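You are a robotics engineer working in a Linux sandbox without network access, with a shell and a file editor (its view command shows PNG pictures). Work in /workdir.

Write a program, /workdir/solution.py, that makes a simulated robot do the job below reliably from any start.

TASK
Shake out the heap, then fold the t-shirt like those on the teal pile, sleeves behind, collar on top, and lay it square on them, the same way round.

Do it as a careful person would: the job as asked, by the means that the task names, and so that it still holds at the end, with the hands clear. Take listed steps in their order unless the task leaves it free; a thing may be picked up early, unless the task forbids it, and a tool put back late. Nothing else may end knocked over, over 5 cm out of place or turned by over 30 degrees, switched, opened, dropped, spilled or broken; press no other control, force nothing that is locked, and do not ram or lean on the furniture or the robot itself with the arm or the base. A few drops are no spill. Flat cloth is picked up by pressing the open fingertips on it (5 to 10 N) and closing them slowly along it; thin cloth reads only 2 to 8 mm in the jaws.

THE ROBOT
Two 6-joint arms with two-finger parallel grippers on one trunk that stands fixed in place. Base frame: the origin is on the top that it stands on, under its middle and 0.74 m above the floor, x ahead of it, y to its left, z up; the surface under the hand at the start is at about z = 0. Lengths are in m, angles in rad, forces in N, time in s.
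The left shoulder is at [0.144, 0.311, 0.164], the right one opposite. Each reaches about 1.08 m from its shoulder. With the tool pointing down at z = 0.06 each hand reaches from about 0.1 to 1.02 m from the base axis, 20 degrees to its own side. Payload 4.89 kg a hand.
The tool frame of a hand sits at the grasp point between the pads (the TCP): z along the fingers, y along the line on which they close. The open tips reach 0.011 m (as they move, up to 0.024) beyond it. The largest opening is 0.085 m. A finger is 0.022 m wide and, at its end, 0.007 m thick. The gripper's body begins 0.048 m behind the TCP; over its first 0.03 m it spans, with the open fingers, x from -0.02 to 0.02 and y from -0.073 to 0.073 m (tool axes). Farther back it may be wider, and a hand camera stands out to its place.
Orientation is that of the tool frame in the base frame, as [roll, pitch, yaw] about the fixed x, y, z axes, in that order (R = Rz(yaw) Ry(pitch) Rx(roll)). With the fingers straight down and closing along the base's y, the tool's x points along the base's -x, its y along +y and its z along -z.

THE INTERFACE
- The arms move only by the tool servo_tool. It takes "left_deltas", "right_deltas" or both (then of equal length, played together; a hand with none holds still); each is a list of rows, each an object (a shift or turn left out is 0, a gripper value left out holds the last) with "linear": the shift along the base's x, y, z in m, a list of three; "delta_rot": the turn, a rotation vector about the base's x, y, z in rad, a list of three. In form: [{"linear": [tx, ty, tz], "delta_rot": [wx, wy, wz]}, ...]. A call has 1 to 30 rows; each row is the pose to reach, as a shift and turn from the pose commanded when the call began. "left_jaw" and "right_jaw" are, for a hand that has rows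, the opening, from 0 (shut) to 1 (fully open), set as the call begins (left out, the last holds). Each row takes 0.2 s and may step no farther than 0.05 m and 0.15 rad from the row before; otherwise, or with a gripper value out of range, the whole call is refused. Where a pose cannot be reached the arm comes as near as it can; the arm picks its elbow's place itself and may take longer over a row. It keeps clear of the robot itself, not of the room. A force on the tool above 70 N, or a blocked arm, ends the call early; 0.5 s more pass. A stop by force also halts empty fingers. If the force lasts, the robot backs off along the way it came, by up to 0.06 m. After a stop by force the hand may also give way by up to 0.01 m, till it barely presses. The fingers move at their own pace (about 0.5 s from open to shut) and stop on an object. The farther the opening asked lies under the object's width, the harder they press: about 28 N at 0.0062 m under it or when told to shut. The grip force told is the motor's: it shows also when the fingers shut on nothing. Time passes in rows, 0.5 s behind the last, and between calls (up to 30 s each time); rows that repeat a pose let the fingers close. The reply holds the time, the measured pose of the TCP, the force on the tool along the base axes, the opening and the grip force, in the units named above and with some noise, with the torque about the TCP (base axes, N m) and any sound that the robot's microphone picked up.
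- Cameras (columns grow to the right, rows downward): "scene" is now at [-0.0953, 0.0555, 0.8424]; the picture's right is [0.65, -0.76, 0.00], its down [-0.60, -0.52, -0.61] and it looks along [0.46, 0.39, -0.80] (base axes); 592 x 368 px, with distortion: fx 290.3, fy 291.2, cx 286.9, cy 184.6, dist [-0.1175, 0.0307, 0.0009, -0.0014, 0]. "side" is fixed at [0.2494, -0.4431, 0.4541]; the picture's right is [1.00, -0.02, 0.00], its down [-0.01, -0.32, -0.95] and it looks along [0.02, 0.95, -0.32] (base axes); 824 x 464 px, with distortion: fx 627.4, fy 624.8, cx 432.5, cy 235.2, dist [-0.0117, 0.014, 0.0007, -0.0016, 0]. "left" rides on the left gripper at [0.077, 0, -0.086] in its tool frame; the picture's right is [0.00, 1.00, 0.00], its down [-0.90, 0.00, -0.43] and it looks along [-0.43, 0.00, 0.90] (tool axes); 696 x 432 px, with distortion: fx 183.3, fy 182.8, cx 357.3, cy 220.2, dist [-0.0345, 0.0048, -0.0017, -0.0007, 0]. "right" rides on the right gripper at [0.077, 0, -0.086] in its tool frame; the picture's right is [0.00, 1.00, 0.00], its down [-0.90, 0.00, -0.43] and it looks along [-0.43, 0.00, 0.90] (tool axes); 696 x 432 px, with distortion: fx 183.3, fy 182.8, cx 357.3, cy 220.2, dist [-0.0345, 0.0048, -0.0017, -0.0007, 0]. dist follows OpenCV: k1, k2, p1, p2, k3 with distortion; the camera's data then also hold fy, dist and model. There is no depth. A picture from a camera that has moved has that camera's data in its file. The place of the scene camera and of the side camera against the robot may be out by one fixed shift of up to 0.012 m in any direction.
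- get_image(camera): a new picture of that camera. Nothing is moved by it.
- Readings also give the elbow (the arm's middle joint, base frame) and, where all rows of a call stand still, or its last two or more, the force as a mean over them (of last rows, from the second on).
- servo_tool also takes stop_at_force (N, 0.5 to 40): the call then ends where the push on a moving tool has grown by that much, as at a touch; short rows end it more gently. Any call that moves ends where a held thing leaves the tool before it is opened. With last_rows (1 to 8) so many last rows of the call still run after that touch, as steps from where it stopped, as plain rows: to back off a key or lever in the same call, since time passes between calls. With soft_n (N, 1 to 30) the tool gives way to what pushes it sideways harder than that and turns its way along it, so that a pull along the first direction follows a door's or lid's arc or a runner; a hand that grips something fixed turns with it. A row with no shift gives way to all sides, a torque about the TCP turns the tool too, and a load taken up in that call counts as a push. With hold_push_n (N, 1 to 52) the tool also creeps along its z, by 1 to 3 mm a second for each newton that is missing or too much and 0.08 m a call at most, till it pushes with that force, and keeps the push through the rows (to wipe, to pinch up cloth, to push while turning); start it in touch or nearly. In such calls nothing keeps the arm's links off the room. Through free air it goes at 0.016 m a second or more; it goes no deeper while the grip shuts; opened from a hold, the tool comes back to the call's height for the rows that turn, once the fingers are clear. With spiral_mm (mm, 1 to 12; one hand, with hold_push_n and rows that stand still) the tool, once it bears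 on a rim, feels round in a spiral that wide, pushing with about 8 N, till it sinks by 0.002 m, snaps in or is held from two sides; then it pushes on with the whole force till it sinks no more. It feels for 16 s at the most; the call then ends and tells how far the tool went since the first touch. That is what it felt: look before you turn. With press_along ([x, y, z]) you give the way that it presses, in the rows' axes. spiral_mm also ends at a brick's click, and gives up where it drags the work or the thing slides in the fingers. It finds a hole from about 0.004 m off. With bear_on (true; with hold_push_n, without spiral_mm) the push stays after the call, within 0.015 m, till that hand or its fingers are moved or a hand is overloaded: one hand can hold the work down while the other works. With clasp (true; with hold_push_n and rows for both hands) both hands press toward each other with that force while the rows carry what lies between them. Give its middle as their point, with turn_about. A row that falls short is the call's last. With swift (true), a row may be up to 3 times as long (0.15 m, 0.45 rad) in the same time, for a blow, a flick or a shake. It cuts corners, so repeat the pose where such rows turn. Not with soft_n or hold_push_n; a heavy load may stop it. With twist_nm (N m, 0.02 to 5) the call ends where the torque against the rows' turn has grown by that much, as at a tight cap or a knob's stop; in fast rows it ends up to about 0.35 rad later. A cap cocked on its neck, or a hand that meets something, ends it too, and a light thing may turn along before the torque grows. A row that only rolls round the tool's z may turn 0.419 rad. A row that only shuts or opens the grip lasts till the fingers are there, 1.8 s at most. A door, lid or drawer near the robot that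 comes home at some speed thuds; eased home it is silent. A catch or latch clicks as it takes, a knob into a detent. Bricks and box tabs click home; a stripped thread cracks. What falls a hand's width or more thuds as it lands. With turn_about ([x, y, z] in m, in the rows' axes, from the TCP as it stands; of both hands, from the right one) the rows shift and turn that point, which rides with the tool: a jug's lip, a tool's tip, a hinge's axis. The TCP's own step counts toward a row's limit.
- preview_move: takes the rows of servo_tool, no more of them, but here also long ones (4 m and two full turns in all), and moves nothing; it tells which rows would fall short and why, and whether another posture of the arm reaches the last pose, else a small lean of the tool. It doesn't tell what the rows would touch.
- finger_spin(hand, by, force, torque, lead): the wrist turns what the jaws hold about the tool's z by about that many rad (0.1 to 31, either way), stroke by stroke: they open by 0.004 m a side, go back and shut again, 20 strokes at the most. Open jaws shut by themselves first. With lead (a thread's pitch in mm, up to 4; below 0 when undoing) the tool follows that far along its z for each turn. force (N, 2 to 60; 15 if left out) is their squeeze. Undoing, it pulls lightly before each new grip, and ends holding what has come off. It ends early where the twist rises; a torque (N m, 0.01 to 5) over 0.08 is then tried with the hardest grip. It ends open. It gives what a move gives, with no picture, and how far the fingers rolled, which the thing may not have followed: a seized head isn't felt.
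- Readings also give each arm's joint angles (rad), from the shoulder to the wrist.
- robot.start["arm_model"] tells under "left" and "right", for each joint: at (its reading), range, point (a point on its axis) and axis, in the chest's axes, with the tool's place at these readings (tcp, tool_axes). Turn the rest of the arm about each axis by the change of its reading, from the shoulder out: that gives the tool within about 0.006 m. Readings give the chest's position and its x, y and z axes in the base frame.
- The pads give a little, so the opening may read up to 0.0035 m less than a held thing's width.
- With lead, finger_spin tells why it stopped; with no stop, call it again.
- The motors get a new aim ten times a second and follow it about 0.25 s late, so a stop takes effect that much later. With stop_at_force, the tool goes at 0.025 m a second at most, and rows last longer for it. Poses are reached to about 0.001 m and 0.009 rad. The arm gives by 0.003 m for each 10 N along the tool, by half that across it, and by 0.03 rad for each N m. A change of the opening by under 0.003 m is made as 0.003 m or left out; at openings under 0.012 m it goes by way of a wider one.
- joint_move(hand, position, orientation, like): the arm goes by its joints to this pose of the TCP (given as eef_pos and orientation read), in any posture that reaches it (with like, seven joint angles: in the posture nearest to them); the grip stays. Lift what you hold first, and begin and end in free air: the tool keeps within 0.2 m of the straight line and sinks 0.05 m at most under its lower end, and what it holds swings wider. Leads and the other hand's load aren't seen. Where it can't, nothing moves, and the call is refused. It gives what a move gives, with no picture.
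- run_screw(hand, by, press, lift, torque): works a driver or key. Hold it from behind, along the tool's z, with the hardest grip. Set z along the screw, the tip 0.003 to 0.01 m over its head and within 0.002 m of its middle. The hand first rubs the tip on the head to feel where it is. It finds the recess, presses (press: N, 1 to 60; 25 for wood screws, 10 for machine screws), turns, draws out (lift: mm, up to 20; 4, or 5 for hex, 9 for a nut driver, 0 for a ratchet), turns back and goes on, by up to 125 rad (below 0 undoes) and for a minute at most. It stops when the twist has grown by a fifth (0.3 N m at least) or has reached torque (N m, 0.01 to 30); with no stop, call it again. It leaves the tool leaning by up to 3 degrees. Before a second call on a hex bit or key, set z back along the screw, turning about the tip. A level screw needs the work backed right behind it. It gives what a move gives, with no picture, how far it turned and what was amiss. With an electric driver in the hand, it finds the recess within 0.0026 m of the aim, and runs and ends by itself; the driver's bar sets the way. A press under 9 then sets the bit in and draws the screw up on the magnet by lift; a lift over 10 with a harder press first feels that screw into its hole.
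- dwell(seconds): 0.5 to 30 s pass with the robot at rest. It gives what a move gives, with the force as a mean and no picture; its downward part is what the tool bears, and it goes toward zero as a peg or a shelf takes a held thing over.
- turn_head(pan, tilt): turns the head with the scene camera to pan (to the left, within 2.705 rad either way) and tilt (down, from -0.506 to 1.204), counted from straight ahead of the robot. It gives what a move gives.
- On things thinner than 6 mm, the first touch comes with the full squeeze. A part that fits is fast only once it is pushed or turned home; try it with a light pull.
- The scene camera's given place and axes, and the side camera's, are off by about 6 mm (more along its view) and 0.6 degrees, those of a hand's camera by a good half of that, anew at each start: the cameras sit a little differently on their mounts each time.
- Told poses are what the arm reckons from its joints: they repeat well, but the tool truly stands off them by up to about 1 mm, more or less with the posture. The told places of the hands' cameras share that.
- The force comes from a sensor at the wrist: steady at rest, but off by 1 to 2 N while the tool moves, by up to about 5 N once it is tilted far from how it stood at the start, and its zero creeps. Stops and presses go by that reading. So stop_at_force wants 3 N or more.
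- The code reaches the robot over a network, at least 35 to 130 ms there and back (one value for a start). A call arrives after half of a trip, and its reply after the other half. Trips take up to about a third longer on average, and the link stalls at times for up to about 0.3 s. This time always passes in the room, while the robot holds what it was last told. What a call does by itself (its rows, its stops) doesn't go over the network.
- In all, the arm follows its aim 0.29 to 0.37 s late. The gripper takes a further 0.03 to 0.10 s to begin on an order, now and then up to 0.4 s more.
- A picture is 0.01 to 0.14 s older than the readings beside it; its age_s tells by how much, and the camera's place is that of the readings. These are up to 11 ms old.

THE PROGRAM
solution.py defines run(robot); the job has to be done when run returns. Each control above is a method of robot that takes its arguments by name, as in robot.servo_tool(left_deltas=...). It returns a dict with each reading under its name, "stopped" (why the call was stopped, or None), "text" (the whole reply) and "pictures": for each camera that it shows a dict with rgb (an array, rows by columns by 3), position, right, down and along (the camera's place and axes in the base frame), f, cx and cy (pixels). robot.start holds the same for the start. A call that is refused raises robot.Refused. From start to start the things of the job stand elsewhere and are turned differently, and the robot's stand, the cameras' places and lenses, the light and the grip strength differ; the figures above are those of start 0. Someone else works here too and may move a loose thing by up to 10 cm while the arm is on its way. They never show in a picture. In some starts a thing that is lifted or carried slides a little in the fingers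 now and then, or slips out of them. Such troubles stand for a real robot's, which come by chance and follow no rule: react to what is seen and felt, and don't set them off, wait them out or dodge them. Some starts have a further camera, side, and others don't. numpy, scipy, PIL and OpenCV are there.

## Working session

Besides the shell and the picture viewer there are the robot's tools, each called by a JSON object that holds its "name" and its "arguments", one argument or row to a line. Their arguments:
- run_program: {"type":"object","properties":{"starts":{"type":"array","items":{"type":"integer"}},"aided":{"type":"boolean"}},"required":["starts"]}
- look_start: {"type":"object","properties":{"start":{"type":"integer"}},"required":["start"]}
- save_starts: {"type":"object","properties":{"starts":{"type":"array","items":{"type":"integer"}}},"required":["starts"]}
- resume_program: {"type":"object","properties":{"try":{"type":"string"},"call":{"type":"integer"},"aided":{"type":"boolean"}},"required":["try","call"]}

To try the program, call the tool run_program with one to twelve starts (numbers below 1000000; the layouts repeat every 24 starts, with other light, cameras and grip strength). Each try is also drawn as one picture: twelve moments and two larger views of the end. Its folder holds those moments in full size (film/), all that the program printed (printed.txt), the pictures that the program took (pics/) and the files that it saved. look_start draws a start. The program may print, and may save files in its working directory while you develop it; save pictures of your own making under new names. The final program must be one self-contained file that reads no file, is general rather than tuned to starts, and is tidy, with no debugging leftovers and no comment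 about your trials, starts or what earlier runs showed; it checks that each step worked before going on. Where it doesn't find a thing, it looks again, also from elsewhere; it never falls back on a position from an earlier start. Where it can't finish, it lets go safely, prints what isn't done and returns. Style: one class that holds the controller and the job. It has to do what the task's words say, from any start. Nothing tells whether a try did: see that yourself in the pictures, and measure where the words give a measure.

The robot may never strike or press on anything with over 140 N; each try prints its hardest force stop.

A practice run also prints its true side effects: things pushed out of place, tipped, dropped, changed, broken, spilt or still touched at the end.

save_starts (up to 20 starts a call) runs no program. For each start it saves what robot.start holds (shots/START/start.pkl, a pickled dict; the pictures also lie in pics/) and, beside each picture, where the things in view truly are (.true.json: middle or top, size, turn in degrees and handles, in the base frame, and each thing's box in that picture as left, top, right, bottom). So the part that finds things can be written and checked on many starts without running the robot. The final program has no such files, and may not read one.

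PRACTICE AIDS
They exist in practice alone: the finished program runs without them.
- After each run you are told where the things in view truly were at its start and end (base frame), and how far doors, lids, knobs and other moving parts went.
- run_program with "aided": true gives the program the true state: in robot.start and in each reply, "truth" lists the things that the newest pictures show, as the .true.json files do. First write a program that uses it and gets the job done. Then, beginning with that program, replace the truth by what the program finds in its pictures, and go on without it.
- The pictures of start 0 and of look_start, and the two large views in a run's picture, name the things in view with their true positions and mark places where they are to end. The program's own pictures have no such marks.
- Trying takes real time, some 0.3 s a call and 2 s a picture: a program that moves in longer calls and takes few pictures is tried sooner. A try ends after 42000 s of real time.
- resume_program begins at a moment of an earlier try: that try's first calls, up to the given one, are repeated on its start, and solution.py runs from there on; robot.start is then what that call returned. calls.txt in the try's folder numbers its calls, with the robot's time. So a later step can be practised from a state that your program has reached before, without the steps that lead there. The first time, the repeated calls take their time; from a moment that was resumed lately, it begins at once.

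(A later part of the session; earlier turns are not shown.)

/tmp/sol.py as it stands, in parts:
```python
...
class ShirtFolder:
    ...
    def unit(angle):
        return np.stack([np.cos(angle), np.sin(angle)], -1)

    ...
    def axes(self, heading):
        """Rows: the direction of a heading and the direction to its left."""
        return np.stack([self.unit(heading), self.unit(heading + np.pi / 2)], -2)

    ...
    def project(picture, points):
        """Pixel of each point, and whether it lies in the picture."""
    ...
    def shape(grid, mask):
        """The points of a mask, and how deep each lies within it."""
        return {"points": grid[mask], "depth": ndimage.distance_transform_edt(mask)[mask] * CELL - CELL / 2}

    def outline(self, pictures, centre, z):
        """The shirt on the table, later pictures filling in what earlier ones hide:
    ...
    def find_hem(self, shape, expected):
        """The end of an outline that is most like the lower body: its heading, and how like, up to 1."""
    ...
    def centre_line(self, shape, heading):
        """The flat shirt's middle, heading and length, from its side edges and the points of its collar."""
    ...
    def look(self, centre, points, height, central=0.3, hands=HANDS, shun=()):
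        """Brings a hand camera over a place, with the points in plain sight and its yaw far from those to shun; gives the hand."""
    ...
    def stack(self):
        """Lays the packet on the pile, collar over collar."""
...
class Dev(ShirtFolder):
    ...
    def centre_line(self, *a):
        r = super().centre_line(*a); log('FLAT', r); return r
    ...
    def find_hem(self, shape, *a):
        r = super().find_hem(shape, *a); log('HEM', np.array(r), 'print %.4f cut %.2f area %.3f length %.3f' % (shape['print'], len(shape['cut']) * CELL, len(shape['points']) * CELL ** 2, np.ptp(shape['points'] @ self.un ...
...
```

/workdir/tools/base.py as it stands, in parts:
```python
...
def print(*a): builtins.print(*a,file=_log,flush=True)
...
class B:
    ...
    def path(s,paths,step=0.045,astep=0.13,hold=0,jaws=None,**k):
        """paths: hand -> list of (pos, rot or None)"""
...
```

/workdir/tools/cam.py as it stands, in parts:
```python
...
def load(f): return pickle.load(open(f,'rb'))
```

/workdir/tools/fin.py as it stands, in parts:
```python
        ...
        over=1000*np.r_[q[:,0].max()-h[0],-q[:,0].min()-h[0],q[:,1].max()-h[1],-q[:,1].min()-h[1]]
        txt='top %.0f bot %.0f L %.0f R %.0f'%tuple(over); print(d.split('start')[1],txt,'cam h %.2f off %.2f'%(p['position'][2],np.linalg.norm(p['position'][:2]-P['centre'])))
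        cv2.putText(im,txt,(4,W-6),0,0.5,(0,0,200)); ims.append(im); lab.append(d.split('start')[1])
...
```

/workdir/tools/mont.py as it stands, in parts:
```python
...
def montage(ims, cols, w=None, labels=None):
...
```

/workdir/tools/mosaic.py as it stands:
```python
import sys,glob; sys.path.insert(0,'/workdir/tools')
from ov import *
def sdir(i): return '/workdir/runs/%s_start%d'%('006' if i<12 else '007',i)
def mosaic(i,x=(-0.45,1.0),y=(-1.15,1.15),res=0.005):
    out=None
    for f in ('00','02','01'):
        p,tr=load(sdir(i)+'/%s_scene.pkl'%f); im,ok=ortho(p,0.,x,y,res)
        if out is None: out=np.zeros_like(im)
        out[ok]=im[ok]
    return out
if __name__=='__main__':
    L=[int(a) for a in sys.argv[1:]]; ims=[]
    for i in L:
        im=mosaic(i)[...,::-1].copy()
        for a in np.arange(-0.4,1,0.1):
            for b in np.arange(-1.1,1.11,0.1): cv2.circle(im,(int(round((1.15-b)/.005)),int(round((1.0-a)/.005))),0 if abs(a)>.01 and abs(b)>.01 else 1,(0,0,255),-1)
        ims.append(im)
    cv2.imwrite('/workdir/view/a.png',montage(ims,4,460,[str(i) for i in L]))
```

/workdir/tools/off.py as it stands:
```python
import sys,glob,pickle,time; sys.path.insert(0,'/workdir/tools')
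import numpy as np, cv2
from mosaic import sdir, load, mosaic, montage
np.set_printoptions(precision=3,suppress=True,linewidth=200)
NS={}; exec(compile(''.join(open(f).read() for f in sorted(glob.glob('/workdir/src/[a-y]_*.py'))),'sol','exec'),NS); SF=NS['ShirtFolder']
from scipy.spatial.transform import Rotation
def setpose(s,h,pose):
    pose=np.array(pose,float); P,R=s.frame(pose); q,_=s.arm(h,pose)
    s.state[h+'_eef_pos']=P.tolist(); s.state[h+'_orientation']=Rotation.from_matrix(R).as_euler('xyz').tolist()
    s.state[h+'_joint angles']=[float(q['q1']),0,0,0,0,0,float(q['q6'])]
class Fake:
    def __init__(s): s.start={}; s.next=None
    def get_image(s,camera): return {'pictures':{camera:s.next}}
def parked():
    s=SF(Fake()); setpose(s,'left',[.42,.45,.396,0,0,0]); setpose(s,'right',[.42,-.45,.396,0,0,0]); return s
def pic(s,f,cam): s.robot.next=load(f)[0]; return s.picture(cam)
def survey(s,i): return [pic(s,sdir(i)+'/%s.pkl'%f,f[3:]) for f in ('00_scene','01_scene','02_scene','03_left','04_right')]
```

View /workdir/view/a.png

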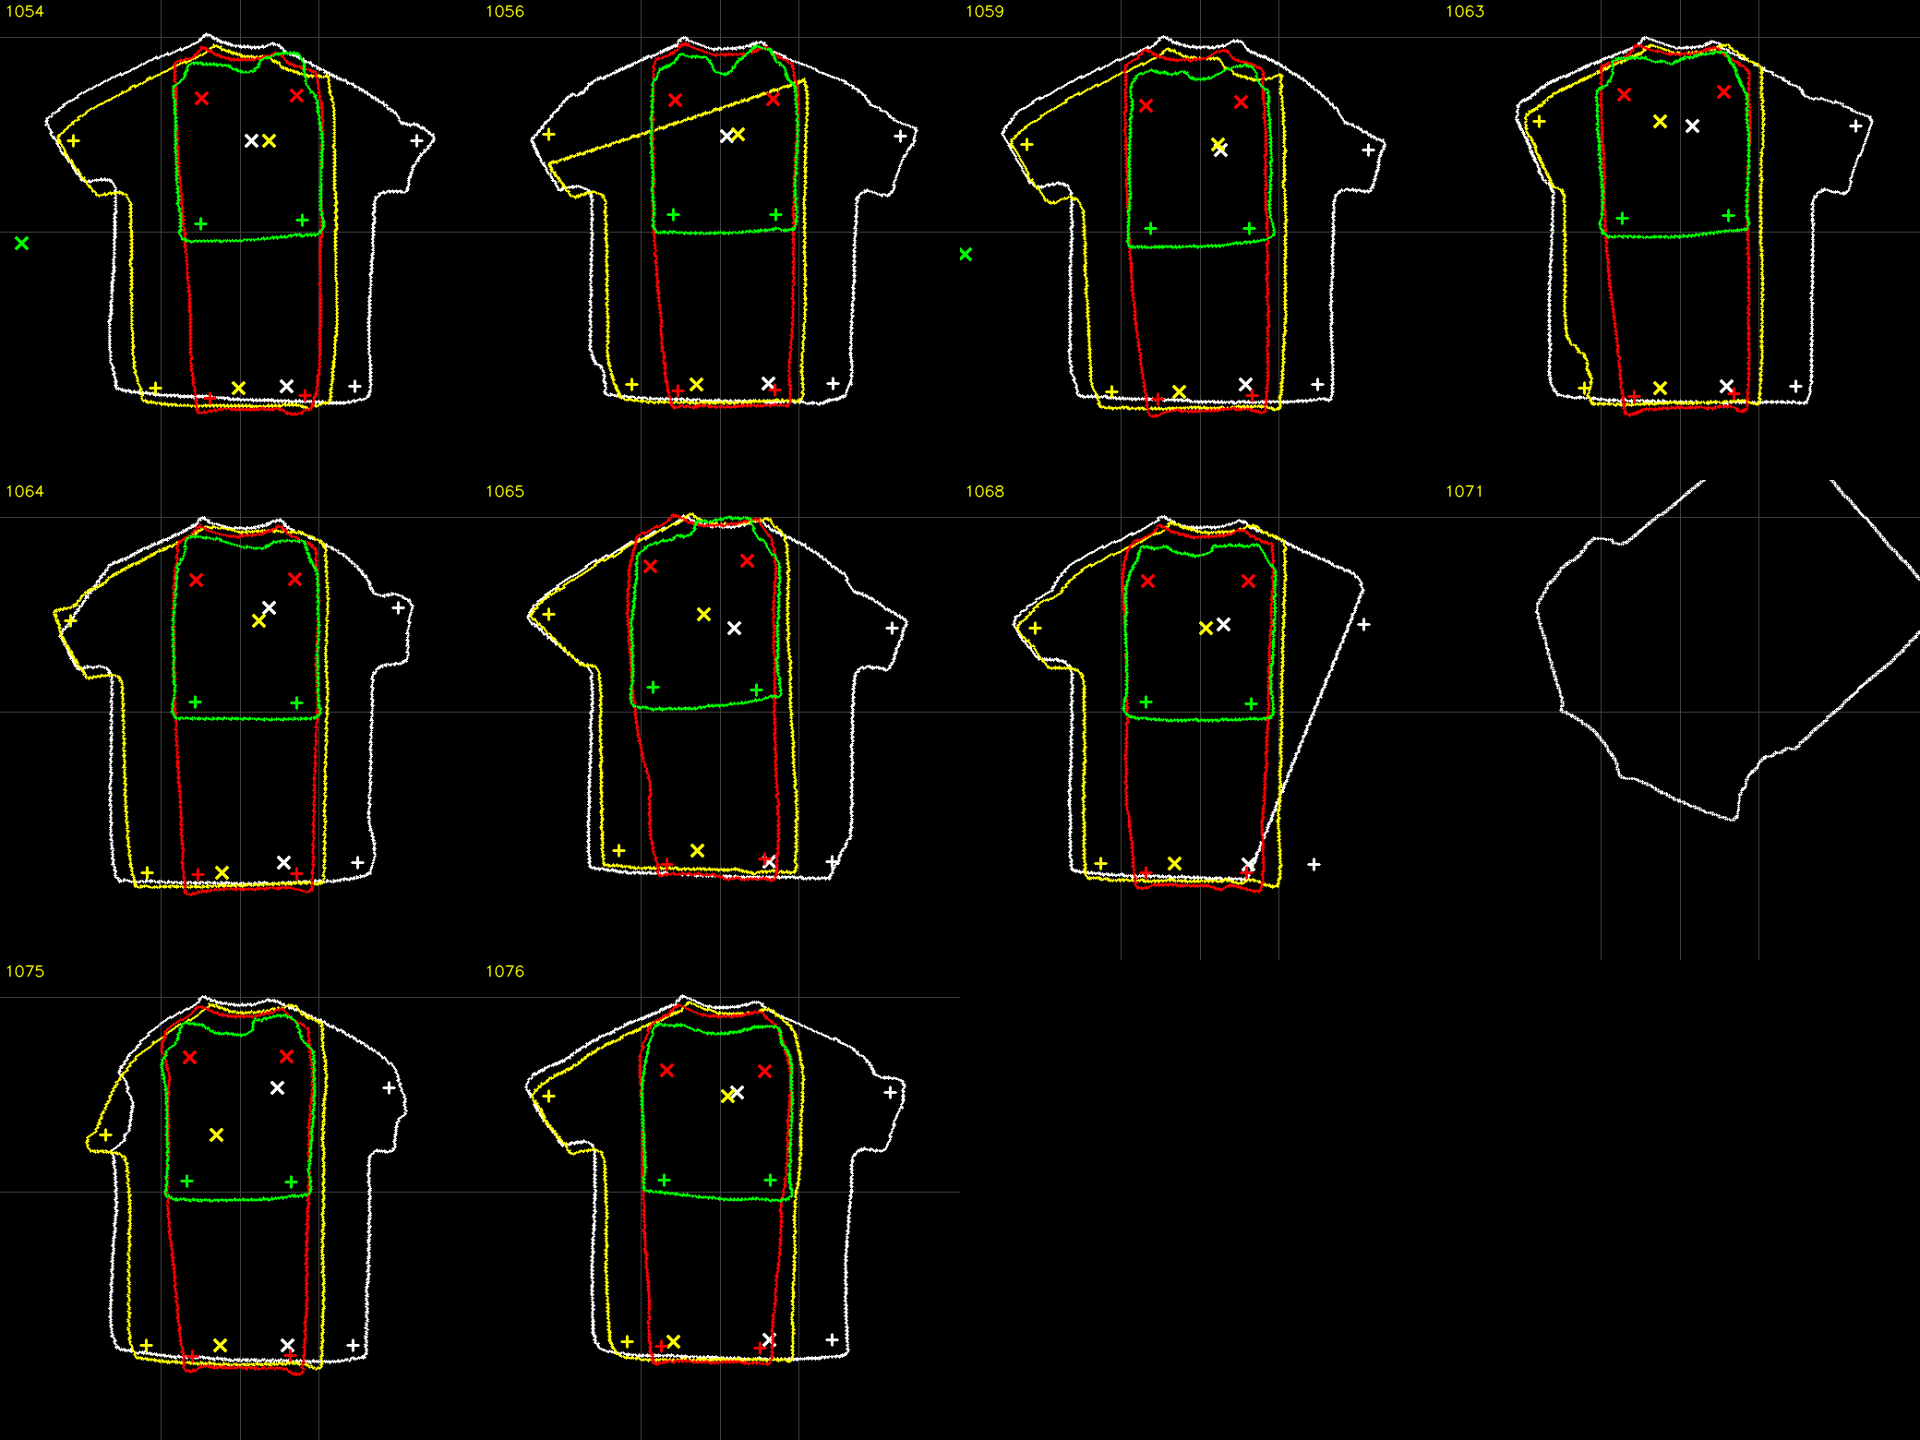

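```bash
cd /workdir && grep -A26 -m1 'STEP shake_out' runs/034_start1060/log.txt | cut -c1-220; grep -h DRIFT runs/034_start1065/log.txt; ls runs/034_start1060/film; grep -h 'PINCH shake' runs/02[4-7]*/log.txt runs/034*/log.txt | tr -d '[],' | awk '{printf "%.1f/%.1f ", $3*1000,$4*1000}'; R=0.16 tools/py tools/v.py 034 all 380 4 'spread_out_look#0'; python3 - <<'EOF'
import cv2, numpy as np,glob
fs=sorted(glob.glob('/workdir/runs/034_start1060/film/*'))
print(fs)
ims=[cv2.resize(cv2.imread(f),(760,475)) for f in fs[3:9]]
cv2.imwrite('/workdir/view/b.png',np.vstack([np.hstack(ims[i:i+2]) for i in (0,2,4)]))
EOF
```

```text
STEP shake_out 60.2 
STAGE [0.38 0.02] 2.49 cpu 26
PLAN shake_out cost 4.7 apart 0.003
PLAN   left slack 0.016 [ 0.221  0.662  0.002  1.023 -0.051  0.031] [ 0.617  0.084  0.04  -0.612  0.034  0.049] spin -94 leans 0.06 0.06
PLAN   right slack 0.009 [ 0.389  0.55   0.011  1.116 -0.076 -0.519] [ 0.38  -0.226  0.04  -0.519 -0.03  -0.052] spin -94 leans 0.52 0.06
    servo_tool 12 t 77.0 real 30 L [ 0.221  0.663  0.087  1.03  -0.052  0.035] [-0.4, 0.3, 0.2] 0.0592 R [ 0.388  0.549  0.095  1.109 -0.074 -0.512] [-2.0, 0.2, -0.2] 0.06 
    servo_tool 3 t 79.4 real 60 L [ 0.221  0.662  0.005  1.016 -0.058  0.033] [0.2, -0.9, 8.0] 0.06 R [ 0.389  0.549  0.011  1.12  -0.041 -0.557] [-1.6, 0.2, 0.8] 0.06 
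    servo_tool 1 t 80.6 real 39 L [ 0.222  0.662  0.006  1.013 -0.062  0.035] [1.7, -1.8, 11.1] 0.044 R [ 0.389  0.549  0.01   1.12  -0.041 -0.557] [-1.5, 0.3, 0.8] 0.0419 
    servo_tool 1 t 84.6 real 160 L [ 0.221  0.662  0.01   1.013 -0.053  0.031] [1.1, -0.4, 7.9] 0.028 R [ 0.389  0.55   0.008  1.12  -0.043 -0.559] [-2.7, -1.9, 7.6] 0.028 
    servo_tool 1 t 85.7 real 45 L [ 0.221  0.662  0.01   1.015 -0.053  0.03 ] [1.6, -0.3, 7.2] 0.0144 R [ 0.39   0.549  0.007  1.117 -0.044 -0.56 ] [-0.6, -1.5, 5.9] 0.0136 
    servo_tool 1 t 87.3 real 66 L [ 0.221  0.662  0.01   1.013 -0.046  0.031] [-0.1, -0.6, 8.0] 0.0045 R [ 0.389  0.549  0.006  1.116 -0.049 -0.564] [-1.7, -1.6, 5.0] 0.0024 
PINCH shake_out [0.0045, 0.0024]
    servo_tool 30 t 94.4 real 244 L [ 0.29   0.215  0.398 -0.606  0.032  0.052] [0.2, -0.1, -0.4] 0.0032 R [ 0.167  0.056  0.398 -0.515 -0.03  -0.063] [0.5, 0.6, 0.0] 0.0024 
    servo_tool 1 t 95.4 real 32 L [ 0.297  0.224  0.4   -0.613  0.034  0.053] [0.2, -0.1, -0.5] 0.0032 R [ 0.161  0.048  0.4   -0.521 -0.029 -0.047] [-0.2, 0.6, 0.4] 0.0024 
    servo_tool 1 t 96.4 real 29 L [ 0.302  0.232  0.401 -0.611  0.04   0.045] [-0.4, -0.1, -0.3] 0.0032 R [ 0.155  0.04   0.4   -0.521 -0.029 -0.047] [0.2, 0.1, -0.2] 0.0024 
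    servo_tool 1 t 97.3 real 28 L [ 0.309  0.24   0.399 -0.611  0.033  0.053] [-0.1, -0.5, -0.7] 0.0032 R [ 0.15   0.032  0.4   -0.519 -0.03  -0.057] [0.2, 0.6, -0.3] 0.0024 
    servo_tool 1 t 98.4 real 32 L [ 0.315  0.248  0.4   -0.612  0.031  0.044] [-0.4, -0.4, -0.1] 0.0032 R [ 0.143  0.024  0.4   -0.519 -0.024 -0.052] [0.2, 0.7, 0.1] 0.0024 
    servo_tool 1 t 99.4 real 28 L [ 0.321  0.256  0.4   -0.618  0.032  0.054] [-0.5, -0.7, -0.3] 0.0032 R [ 0.137  0.016  0.4   -0.517 -0.032 -0.052] [0.4, 1.0, -0.1] 0.0024 
    servo_tool 1 t 100.4 real 28 L [ 0.327  0.263  0.401 -0.609  0.042  0.047] [-1.7, -1.9, 0.3] 0.0035 R [ 0.131  0.008  0.4   -0.516 -0.034 -0.052] [0.9, 2.4, 0.0] 0.0024 
    servo_tool 14 t 104.0 real 98 L [ 0.327  0.264  0.399 -0.609  0.034  0.049] [-1.2, -2.0, -0.4] 0.0035 R [ 0.13   0.008  0.4   -0.524 -0.026 -0.056] [1.1, 1.6, -0.3] 0.0024 
    servo_tool 13 t 107.4 real 94 L [ 0.597  0.057  0.04  -0.618  0.034  0.049] [-1.9, -0.8, -0.2] 0.0035 R [ 0.401 -0.2    0.041 -0.521 -0.029 -0.047] [0.7, 1.9, 0.4] 0.0024 
    servo_tool 5 t 109.4 real 40 L [ 0.599  0.059  0.165 -0.618  0.033  0.05 ] [0.1, 0.6, -0.1] 0.0256 R [ 0.4   -0.202  0.165 -0.521 -0.031 -0.048] [0.0, 0.1, -0.1] 0.0253 
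DONE shake_out 109.4 
    servo_tool 3 t 110.9 real 1 L [ 0.465 -0.016  0.364 -0.496  0.343  0.001] [-0.8, 0.9, -0.1] 0.0851 R [ 0.4   -0.202  0.165 -0.521 -0.029 -0.047] [0.0, 0.1, -0.2] 0.0253 
TRUTH [{'name': 'snowflake t-shirt', 'centre': [0.489, 0.017, 0.014], 'corners': [[0.316, 0.045, 0.006], [0.404, -0.211, 0.007], [0.627, 0.064, 0.008], [0.472, 0.202, 0.007]], 'top_z': 0.051, 'own_corners': [[0.424, 0.16
    servo_tool 3 t 112.7 real 1 L [ 0.486 -0.022  0.394 -0.497  0.35   0.003] [-0.3, 0.9, 0.1] 0.0851 R [ 0.4   -0.202  0.165 -0.521 -0.029 -0.047] [-0.3, -0.1, -0.1] 0.0253 
TRUTH [{'name': 'snowflake t-shirt', 'centre': [0.489, 0.017, 0.014], 'corners': [[0.316, 0.045, 0.006], [0.404, -0.211, 0.007], [0.627, 0.064, 0.008], [0.472, 0.202, 0.007]], 'top_z': 0.051, 'own_corners': [[0.424, 0.16
DRIFT 1 [0.011 0.016] (array([ 0.284, -0.222]), np.float64(2.5907366561350855))
DRIFT -1 [0.015 0.027] (array([ 0.284, -0.222]), np.float64(2.5907366561350855))
00_0s.png
01_5s.png
02_7s.png
03_18s.png
04_60s.png
05_77s.png
06_85s.png
07_99s.png
08_115s.png
09_133s.png
10_140s.png
11_154s.png
6.8/4.3 6.7/3.7 7.6/4.2 7.6/4.8 4.8/6.7 4.5/6.4 6.7/4.1 6.7/6.5 7.2/6.5 6.0/6.0 7.2/2.9 6.4/6.4 6.7/5.9 6.8/4.2 5.3/5.3 4.2/7.6 5.2/4.4 7.2/6.0 5.1/4.3 4.4/4.4 4.8/5.1 4.8/5.6 6.4/5.6 6.0/7.6 6.4/6.7 4.0/6.4 8.2/1.6 4.6/7.2 6.0/4.8 7.2/4.0 4.8/6.0 6.5/5.3 6.5/3.6 7.1/6.5 4.0/6.5 6.4/3.9 6.8/6.0 5.2/4.8 4.2/7.2 3.8/3.8 4.0/4.0 5.6/3.9 4.4/7.1 3.9/6.4 7.6/7.2 4.0/4.8 2.7/4.9 5.9/4.3 5.7/6.3 4.5/2.4 6.1/5.1 4.8/3.6 8.5/5.9 4.1/6.5 6.7/6.7 6.4/4.4 6.3/6.9 4.9/3.8 6.5/6.8 ['/workdir/runs/034_start1060/film/00_0s.png', '/workdir/runs/034_start1060/film/01_5s.png', '/workdir/runs/034_start1060/film/02_7s.png', '/workdir/runs/034_start1060/film/03_18s.png', '/workdir/runs/034_start1060/film/04_60s.png',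 '/workdir/runs/034_start1060/film/05_77s.png', '/workdir/runs/034_start1060/film/06_85s.png', '/workdir/runs/034_start1060/film/07_99s.png', '/workdir/runs/034_start1060/film/08_115s.png', '/workdir/runs/034_start1060/film/09_133s.png', '/workdir/runs/034_start1060/film/10_140s.png', '/workdir/runs/034_start1060/film/11_154s.png']
```

View /workdir/view/a.png

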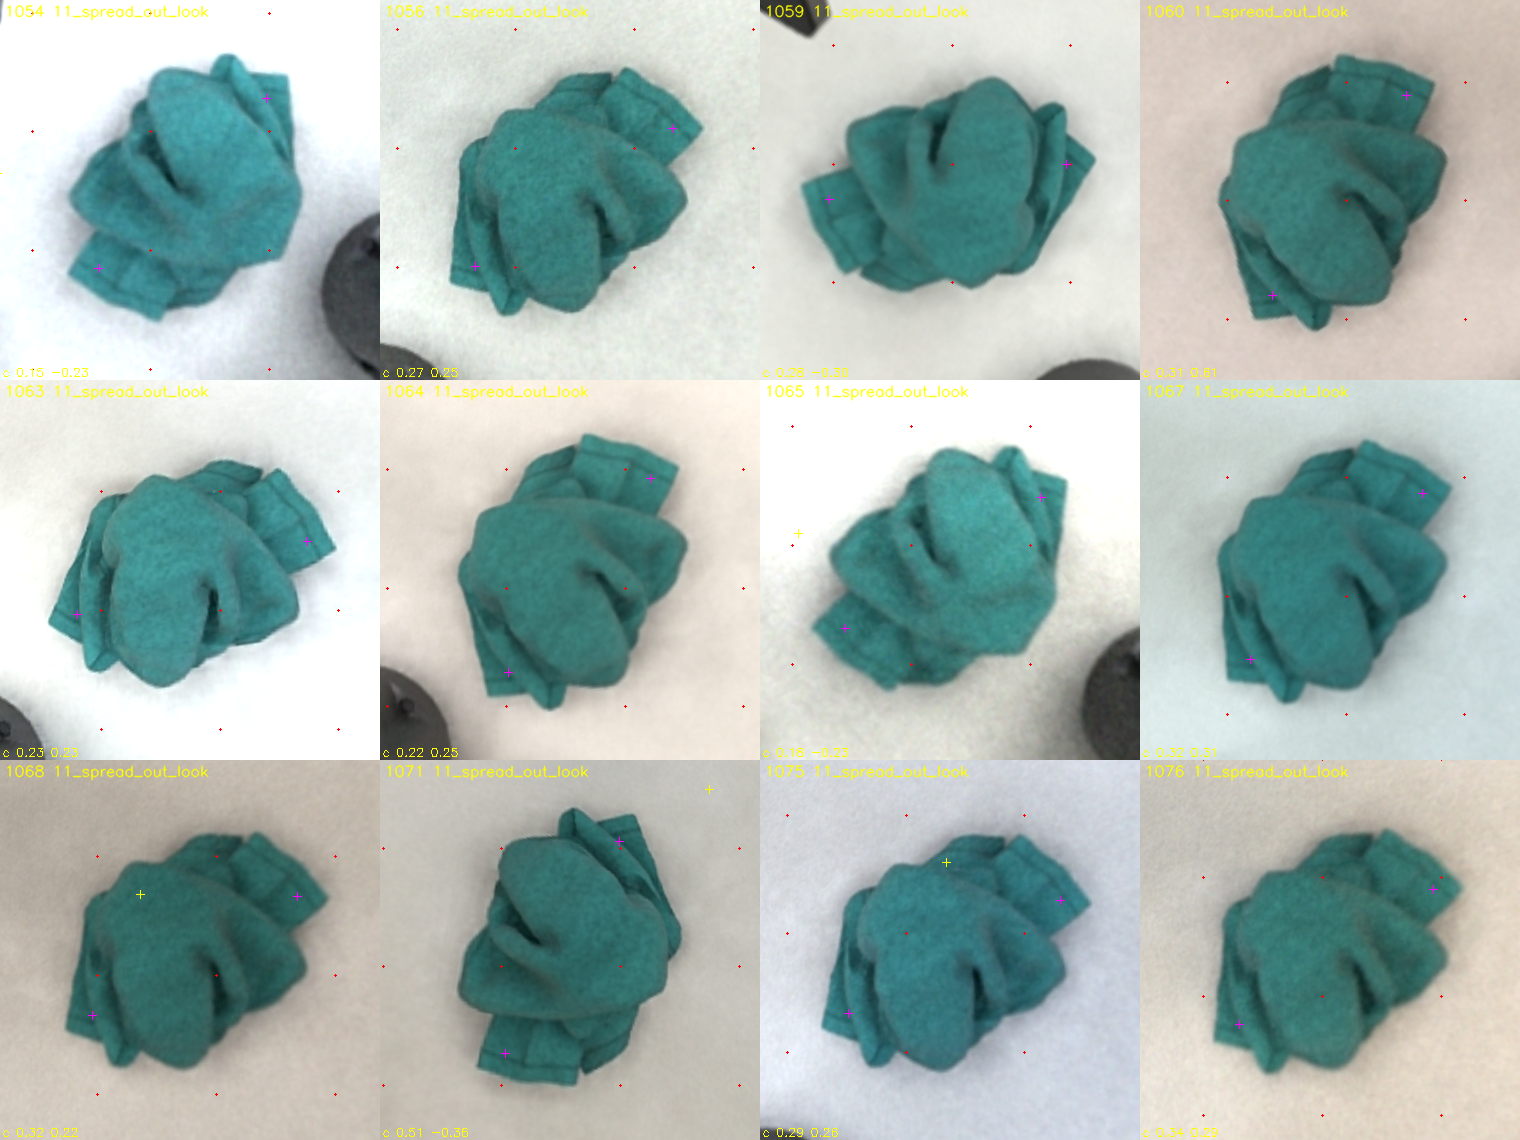

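View /workdir/view/b.png

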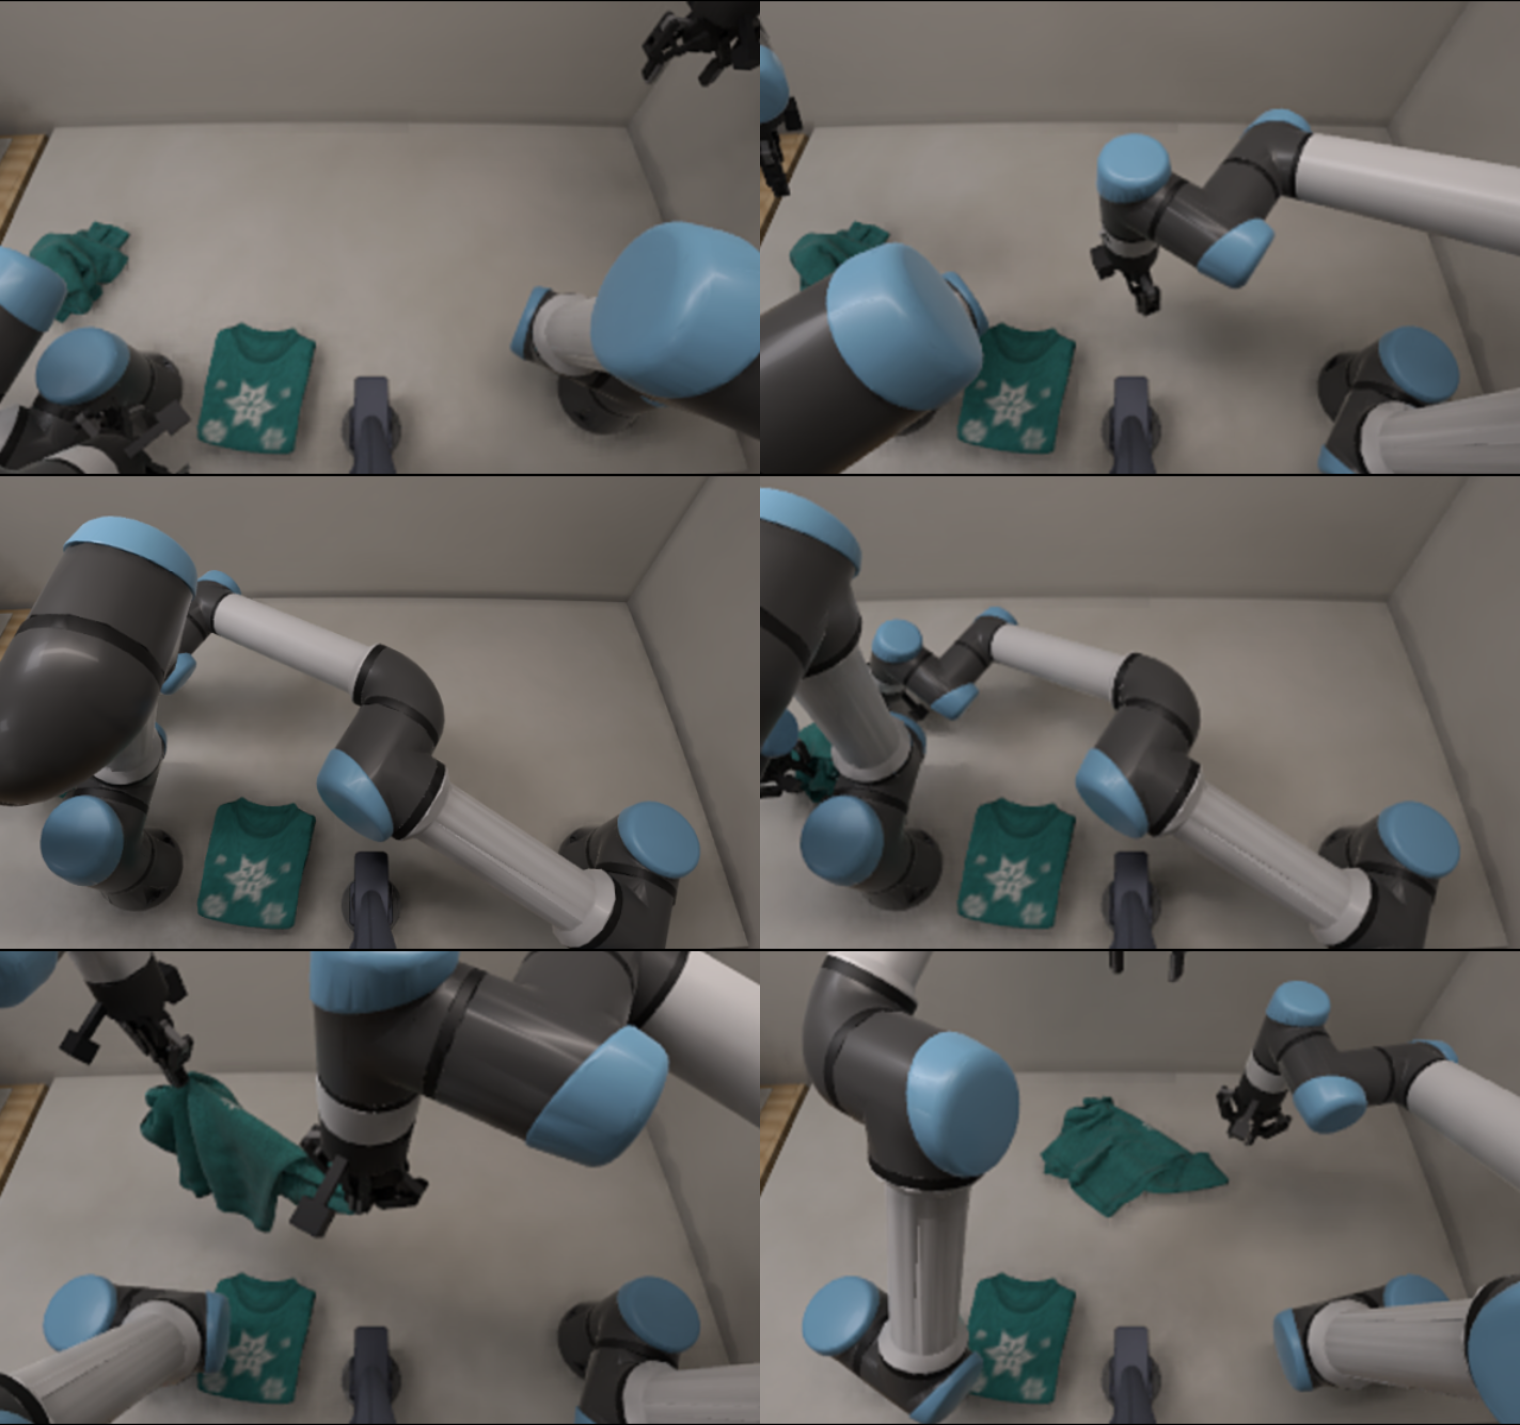

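```bash
cd /workdir && ls runs | sed 's/_start.*//' | uniq -c | tail -14; ls runs/025_start*/ | grep look | sed 's/^[0-9]*_//' | sort | uniq -c;  ls runs/023_start*/ | grep pkl | sed 's/^[0-9]*_//' | sort | uniq -c; cat > tools/sleeves.py <<'EOF'
from off import *
import re,os
from scipy import ndimage
s=parked(); s.table=[(np.array([1.,0]),9,False)]; out=[]
for d in sorted(glob.glob('/workdir/runs/02[2-7]*')+glob.glob('/workdir/runs/03[4-9]*')+glob.glob('/workdir/runs/0[4-9]*')):
    best=None
    for f in sorted(glob.glob(d+'/[0-9][0-9]_*look.pkl')):
        if not re.search('spread|fold_side|turn_over',f): continue
        p=load(f)[0]
        if 'screens' not in p or not p.get('pile'): continue
        s.pile=dict(p['pile'],top=0.04); sh=s.outline([p],p['position'][:2],0.004)
        if not sh or len(sh['points'])*4e-6<0.122 or sh['print']>0.0007: continue
        c=sh['points'].mean(0); h,l=s.find_hem(sh,0); h2,l2=s.find_hem(sh,np.pi); h=h if l>l2 else h2
        try: mid,h,L=s.centre_line(sh,h)
        except Exception: continue
        if best is None or len(sh['cut'])<best[0]: best=(len(sh['cut']),p,sh,mid-L/2*s.unit(h),h)
    if not best: continue
    _,p,sh,neck,h=best; loc=(sh['points']-neck)@s.axes(h).T
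    for sg in (1,-1):
        reach=(sg*loc[:,1]).max()
        g=np.stack(np.meshgrid(np.arange(-0.01,0.25,0.001),np.arange(0.02,0.28,0.001)*sg,indexing='ij'),-1); P=neck+g@s.axes(h)
        u,v,_=s.project(p,np.concatenate([P,np.full(P.shape[:2]+(1,),0.004)],-1)); im=cv2.remap(p['rgb'],u.astype('f4'),v.astype('f4'),cv2.INTER_CUBIC)
        out.append((reach,os.path.basename(d).replace('start',''),im))
out.sort(key=lambda x:x[0]); pickle.dump(out,open('/tmp/sleeves.pkl','wb')); print(len(out),np.round([1000*o[0] for o in out]))
cv2.imwrite('/workdir/view/a.png',montage([np.clip(o[2][...,::-1]*150./np.median(o[2][100:200,20:100,1]),0,255).astype('u1') for o in out[:24]],6,260,['%s %.0f'%(o[1],1000*o[0]) for o in out[:24]]))
EOF
tools/py tools/sleeves.py
```

```text
     12 017
      8 018
      1 019
     12 020
     12 021
     12 022
     12 023
     12 024
     12 025
     12 026
     12 027
      1 032
      1 033
     12 034
      9 check_look.pkl
     12 fold_sides_look.pkl
      9 halve_look.pkl
     11 redo_look.pkl
     12 shake_out_look.pkl
     31 spread_out_look.pkl
     18 stack_look.pkl
     96 survey_look.pkl
     12 check_look.pkl
     13 fold_sides_look.pkl
     12 halve_downle.pkl
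     12 halve_downri.pkl
     12 halve_downsi.pkl
     12 halve_look.pkl
     41 spread_out_look.pkl
      8 stack_downle.pkl
     11 stack_downri.pkl
     12 stack_downsi.pkl
      8 stack_griple.pkl
     11 stack_gripri.pkl
     12 stack_gripsi.pkl
     12 stack_hangle.pkl
     12 stack_hangri.pkl
     12 stack_hangsc.pkl
     12 stack_hangsi.pkl
     25 stack_look.pkl
     12 stack_midsc.pkl
     12 stack_midsi.pkl
     48 survey_look.pkl
     36 survey_scene.pkl
150 [154. 159. 162. 165. 175. 182. 185. 185. 187. 188. 194. 194. 195. 195. 196. 196. 196. 197. 199. 200. 201. 202. 202. 205. 206. 208. 208. 208. 208. 209. 209. 210. 210. 212. 213. 213. 213. 214. 214.
 214. 217. 218. 219. 219. 220. 221. 221. 222. 222. 222. 223. 223. 224. 224. 224. 224. 224. 225. 226. 226. 226. 226. 227. 227. 228. 228. 228. 228. 229. 229. 229. 230. 230. 230. 230. 230. 231. 231.
 231. 231. 231. 232. 232. 233. 233. 233. 233. 233. 233. 233. 233. 233. 233. 233. 234. 234. 234. 234. 234. 235. 235. 235. 235. 236. 236. 236. 236. 236. 236. 236. 236. 237. 238. 238. 238. 238. 238.
 238. 238. 238. 238. 238. 239. 239. 239. 239. 239. 239. 240. 240. 241. 242. 242. 242. 242. 242. 242. 242. 242. 242. 243. 243. 244. 244. 244. 244. 245. 247. 250. 269.]
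```

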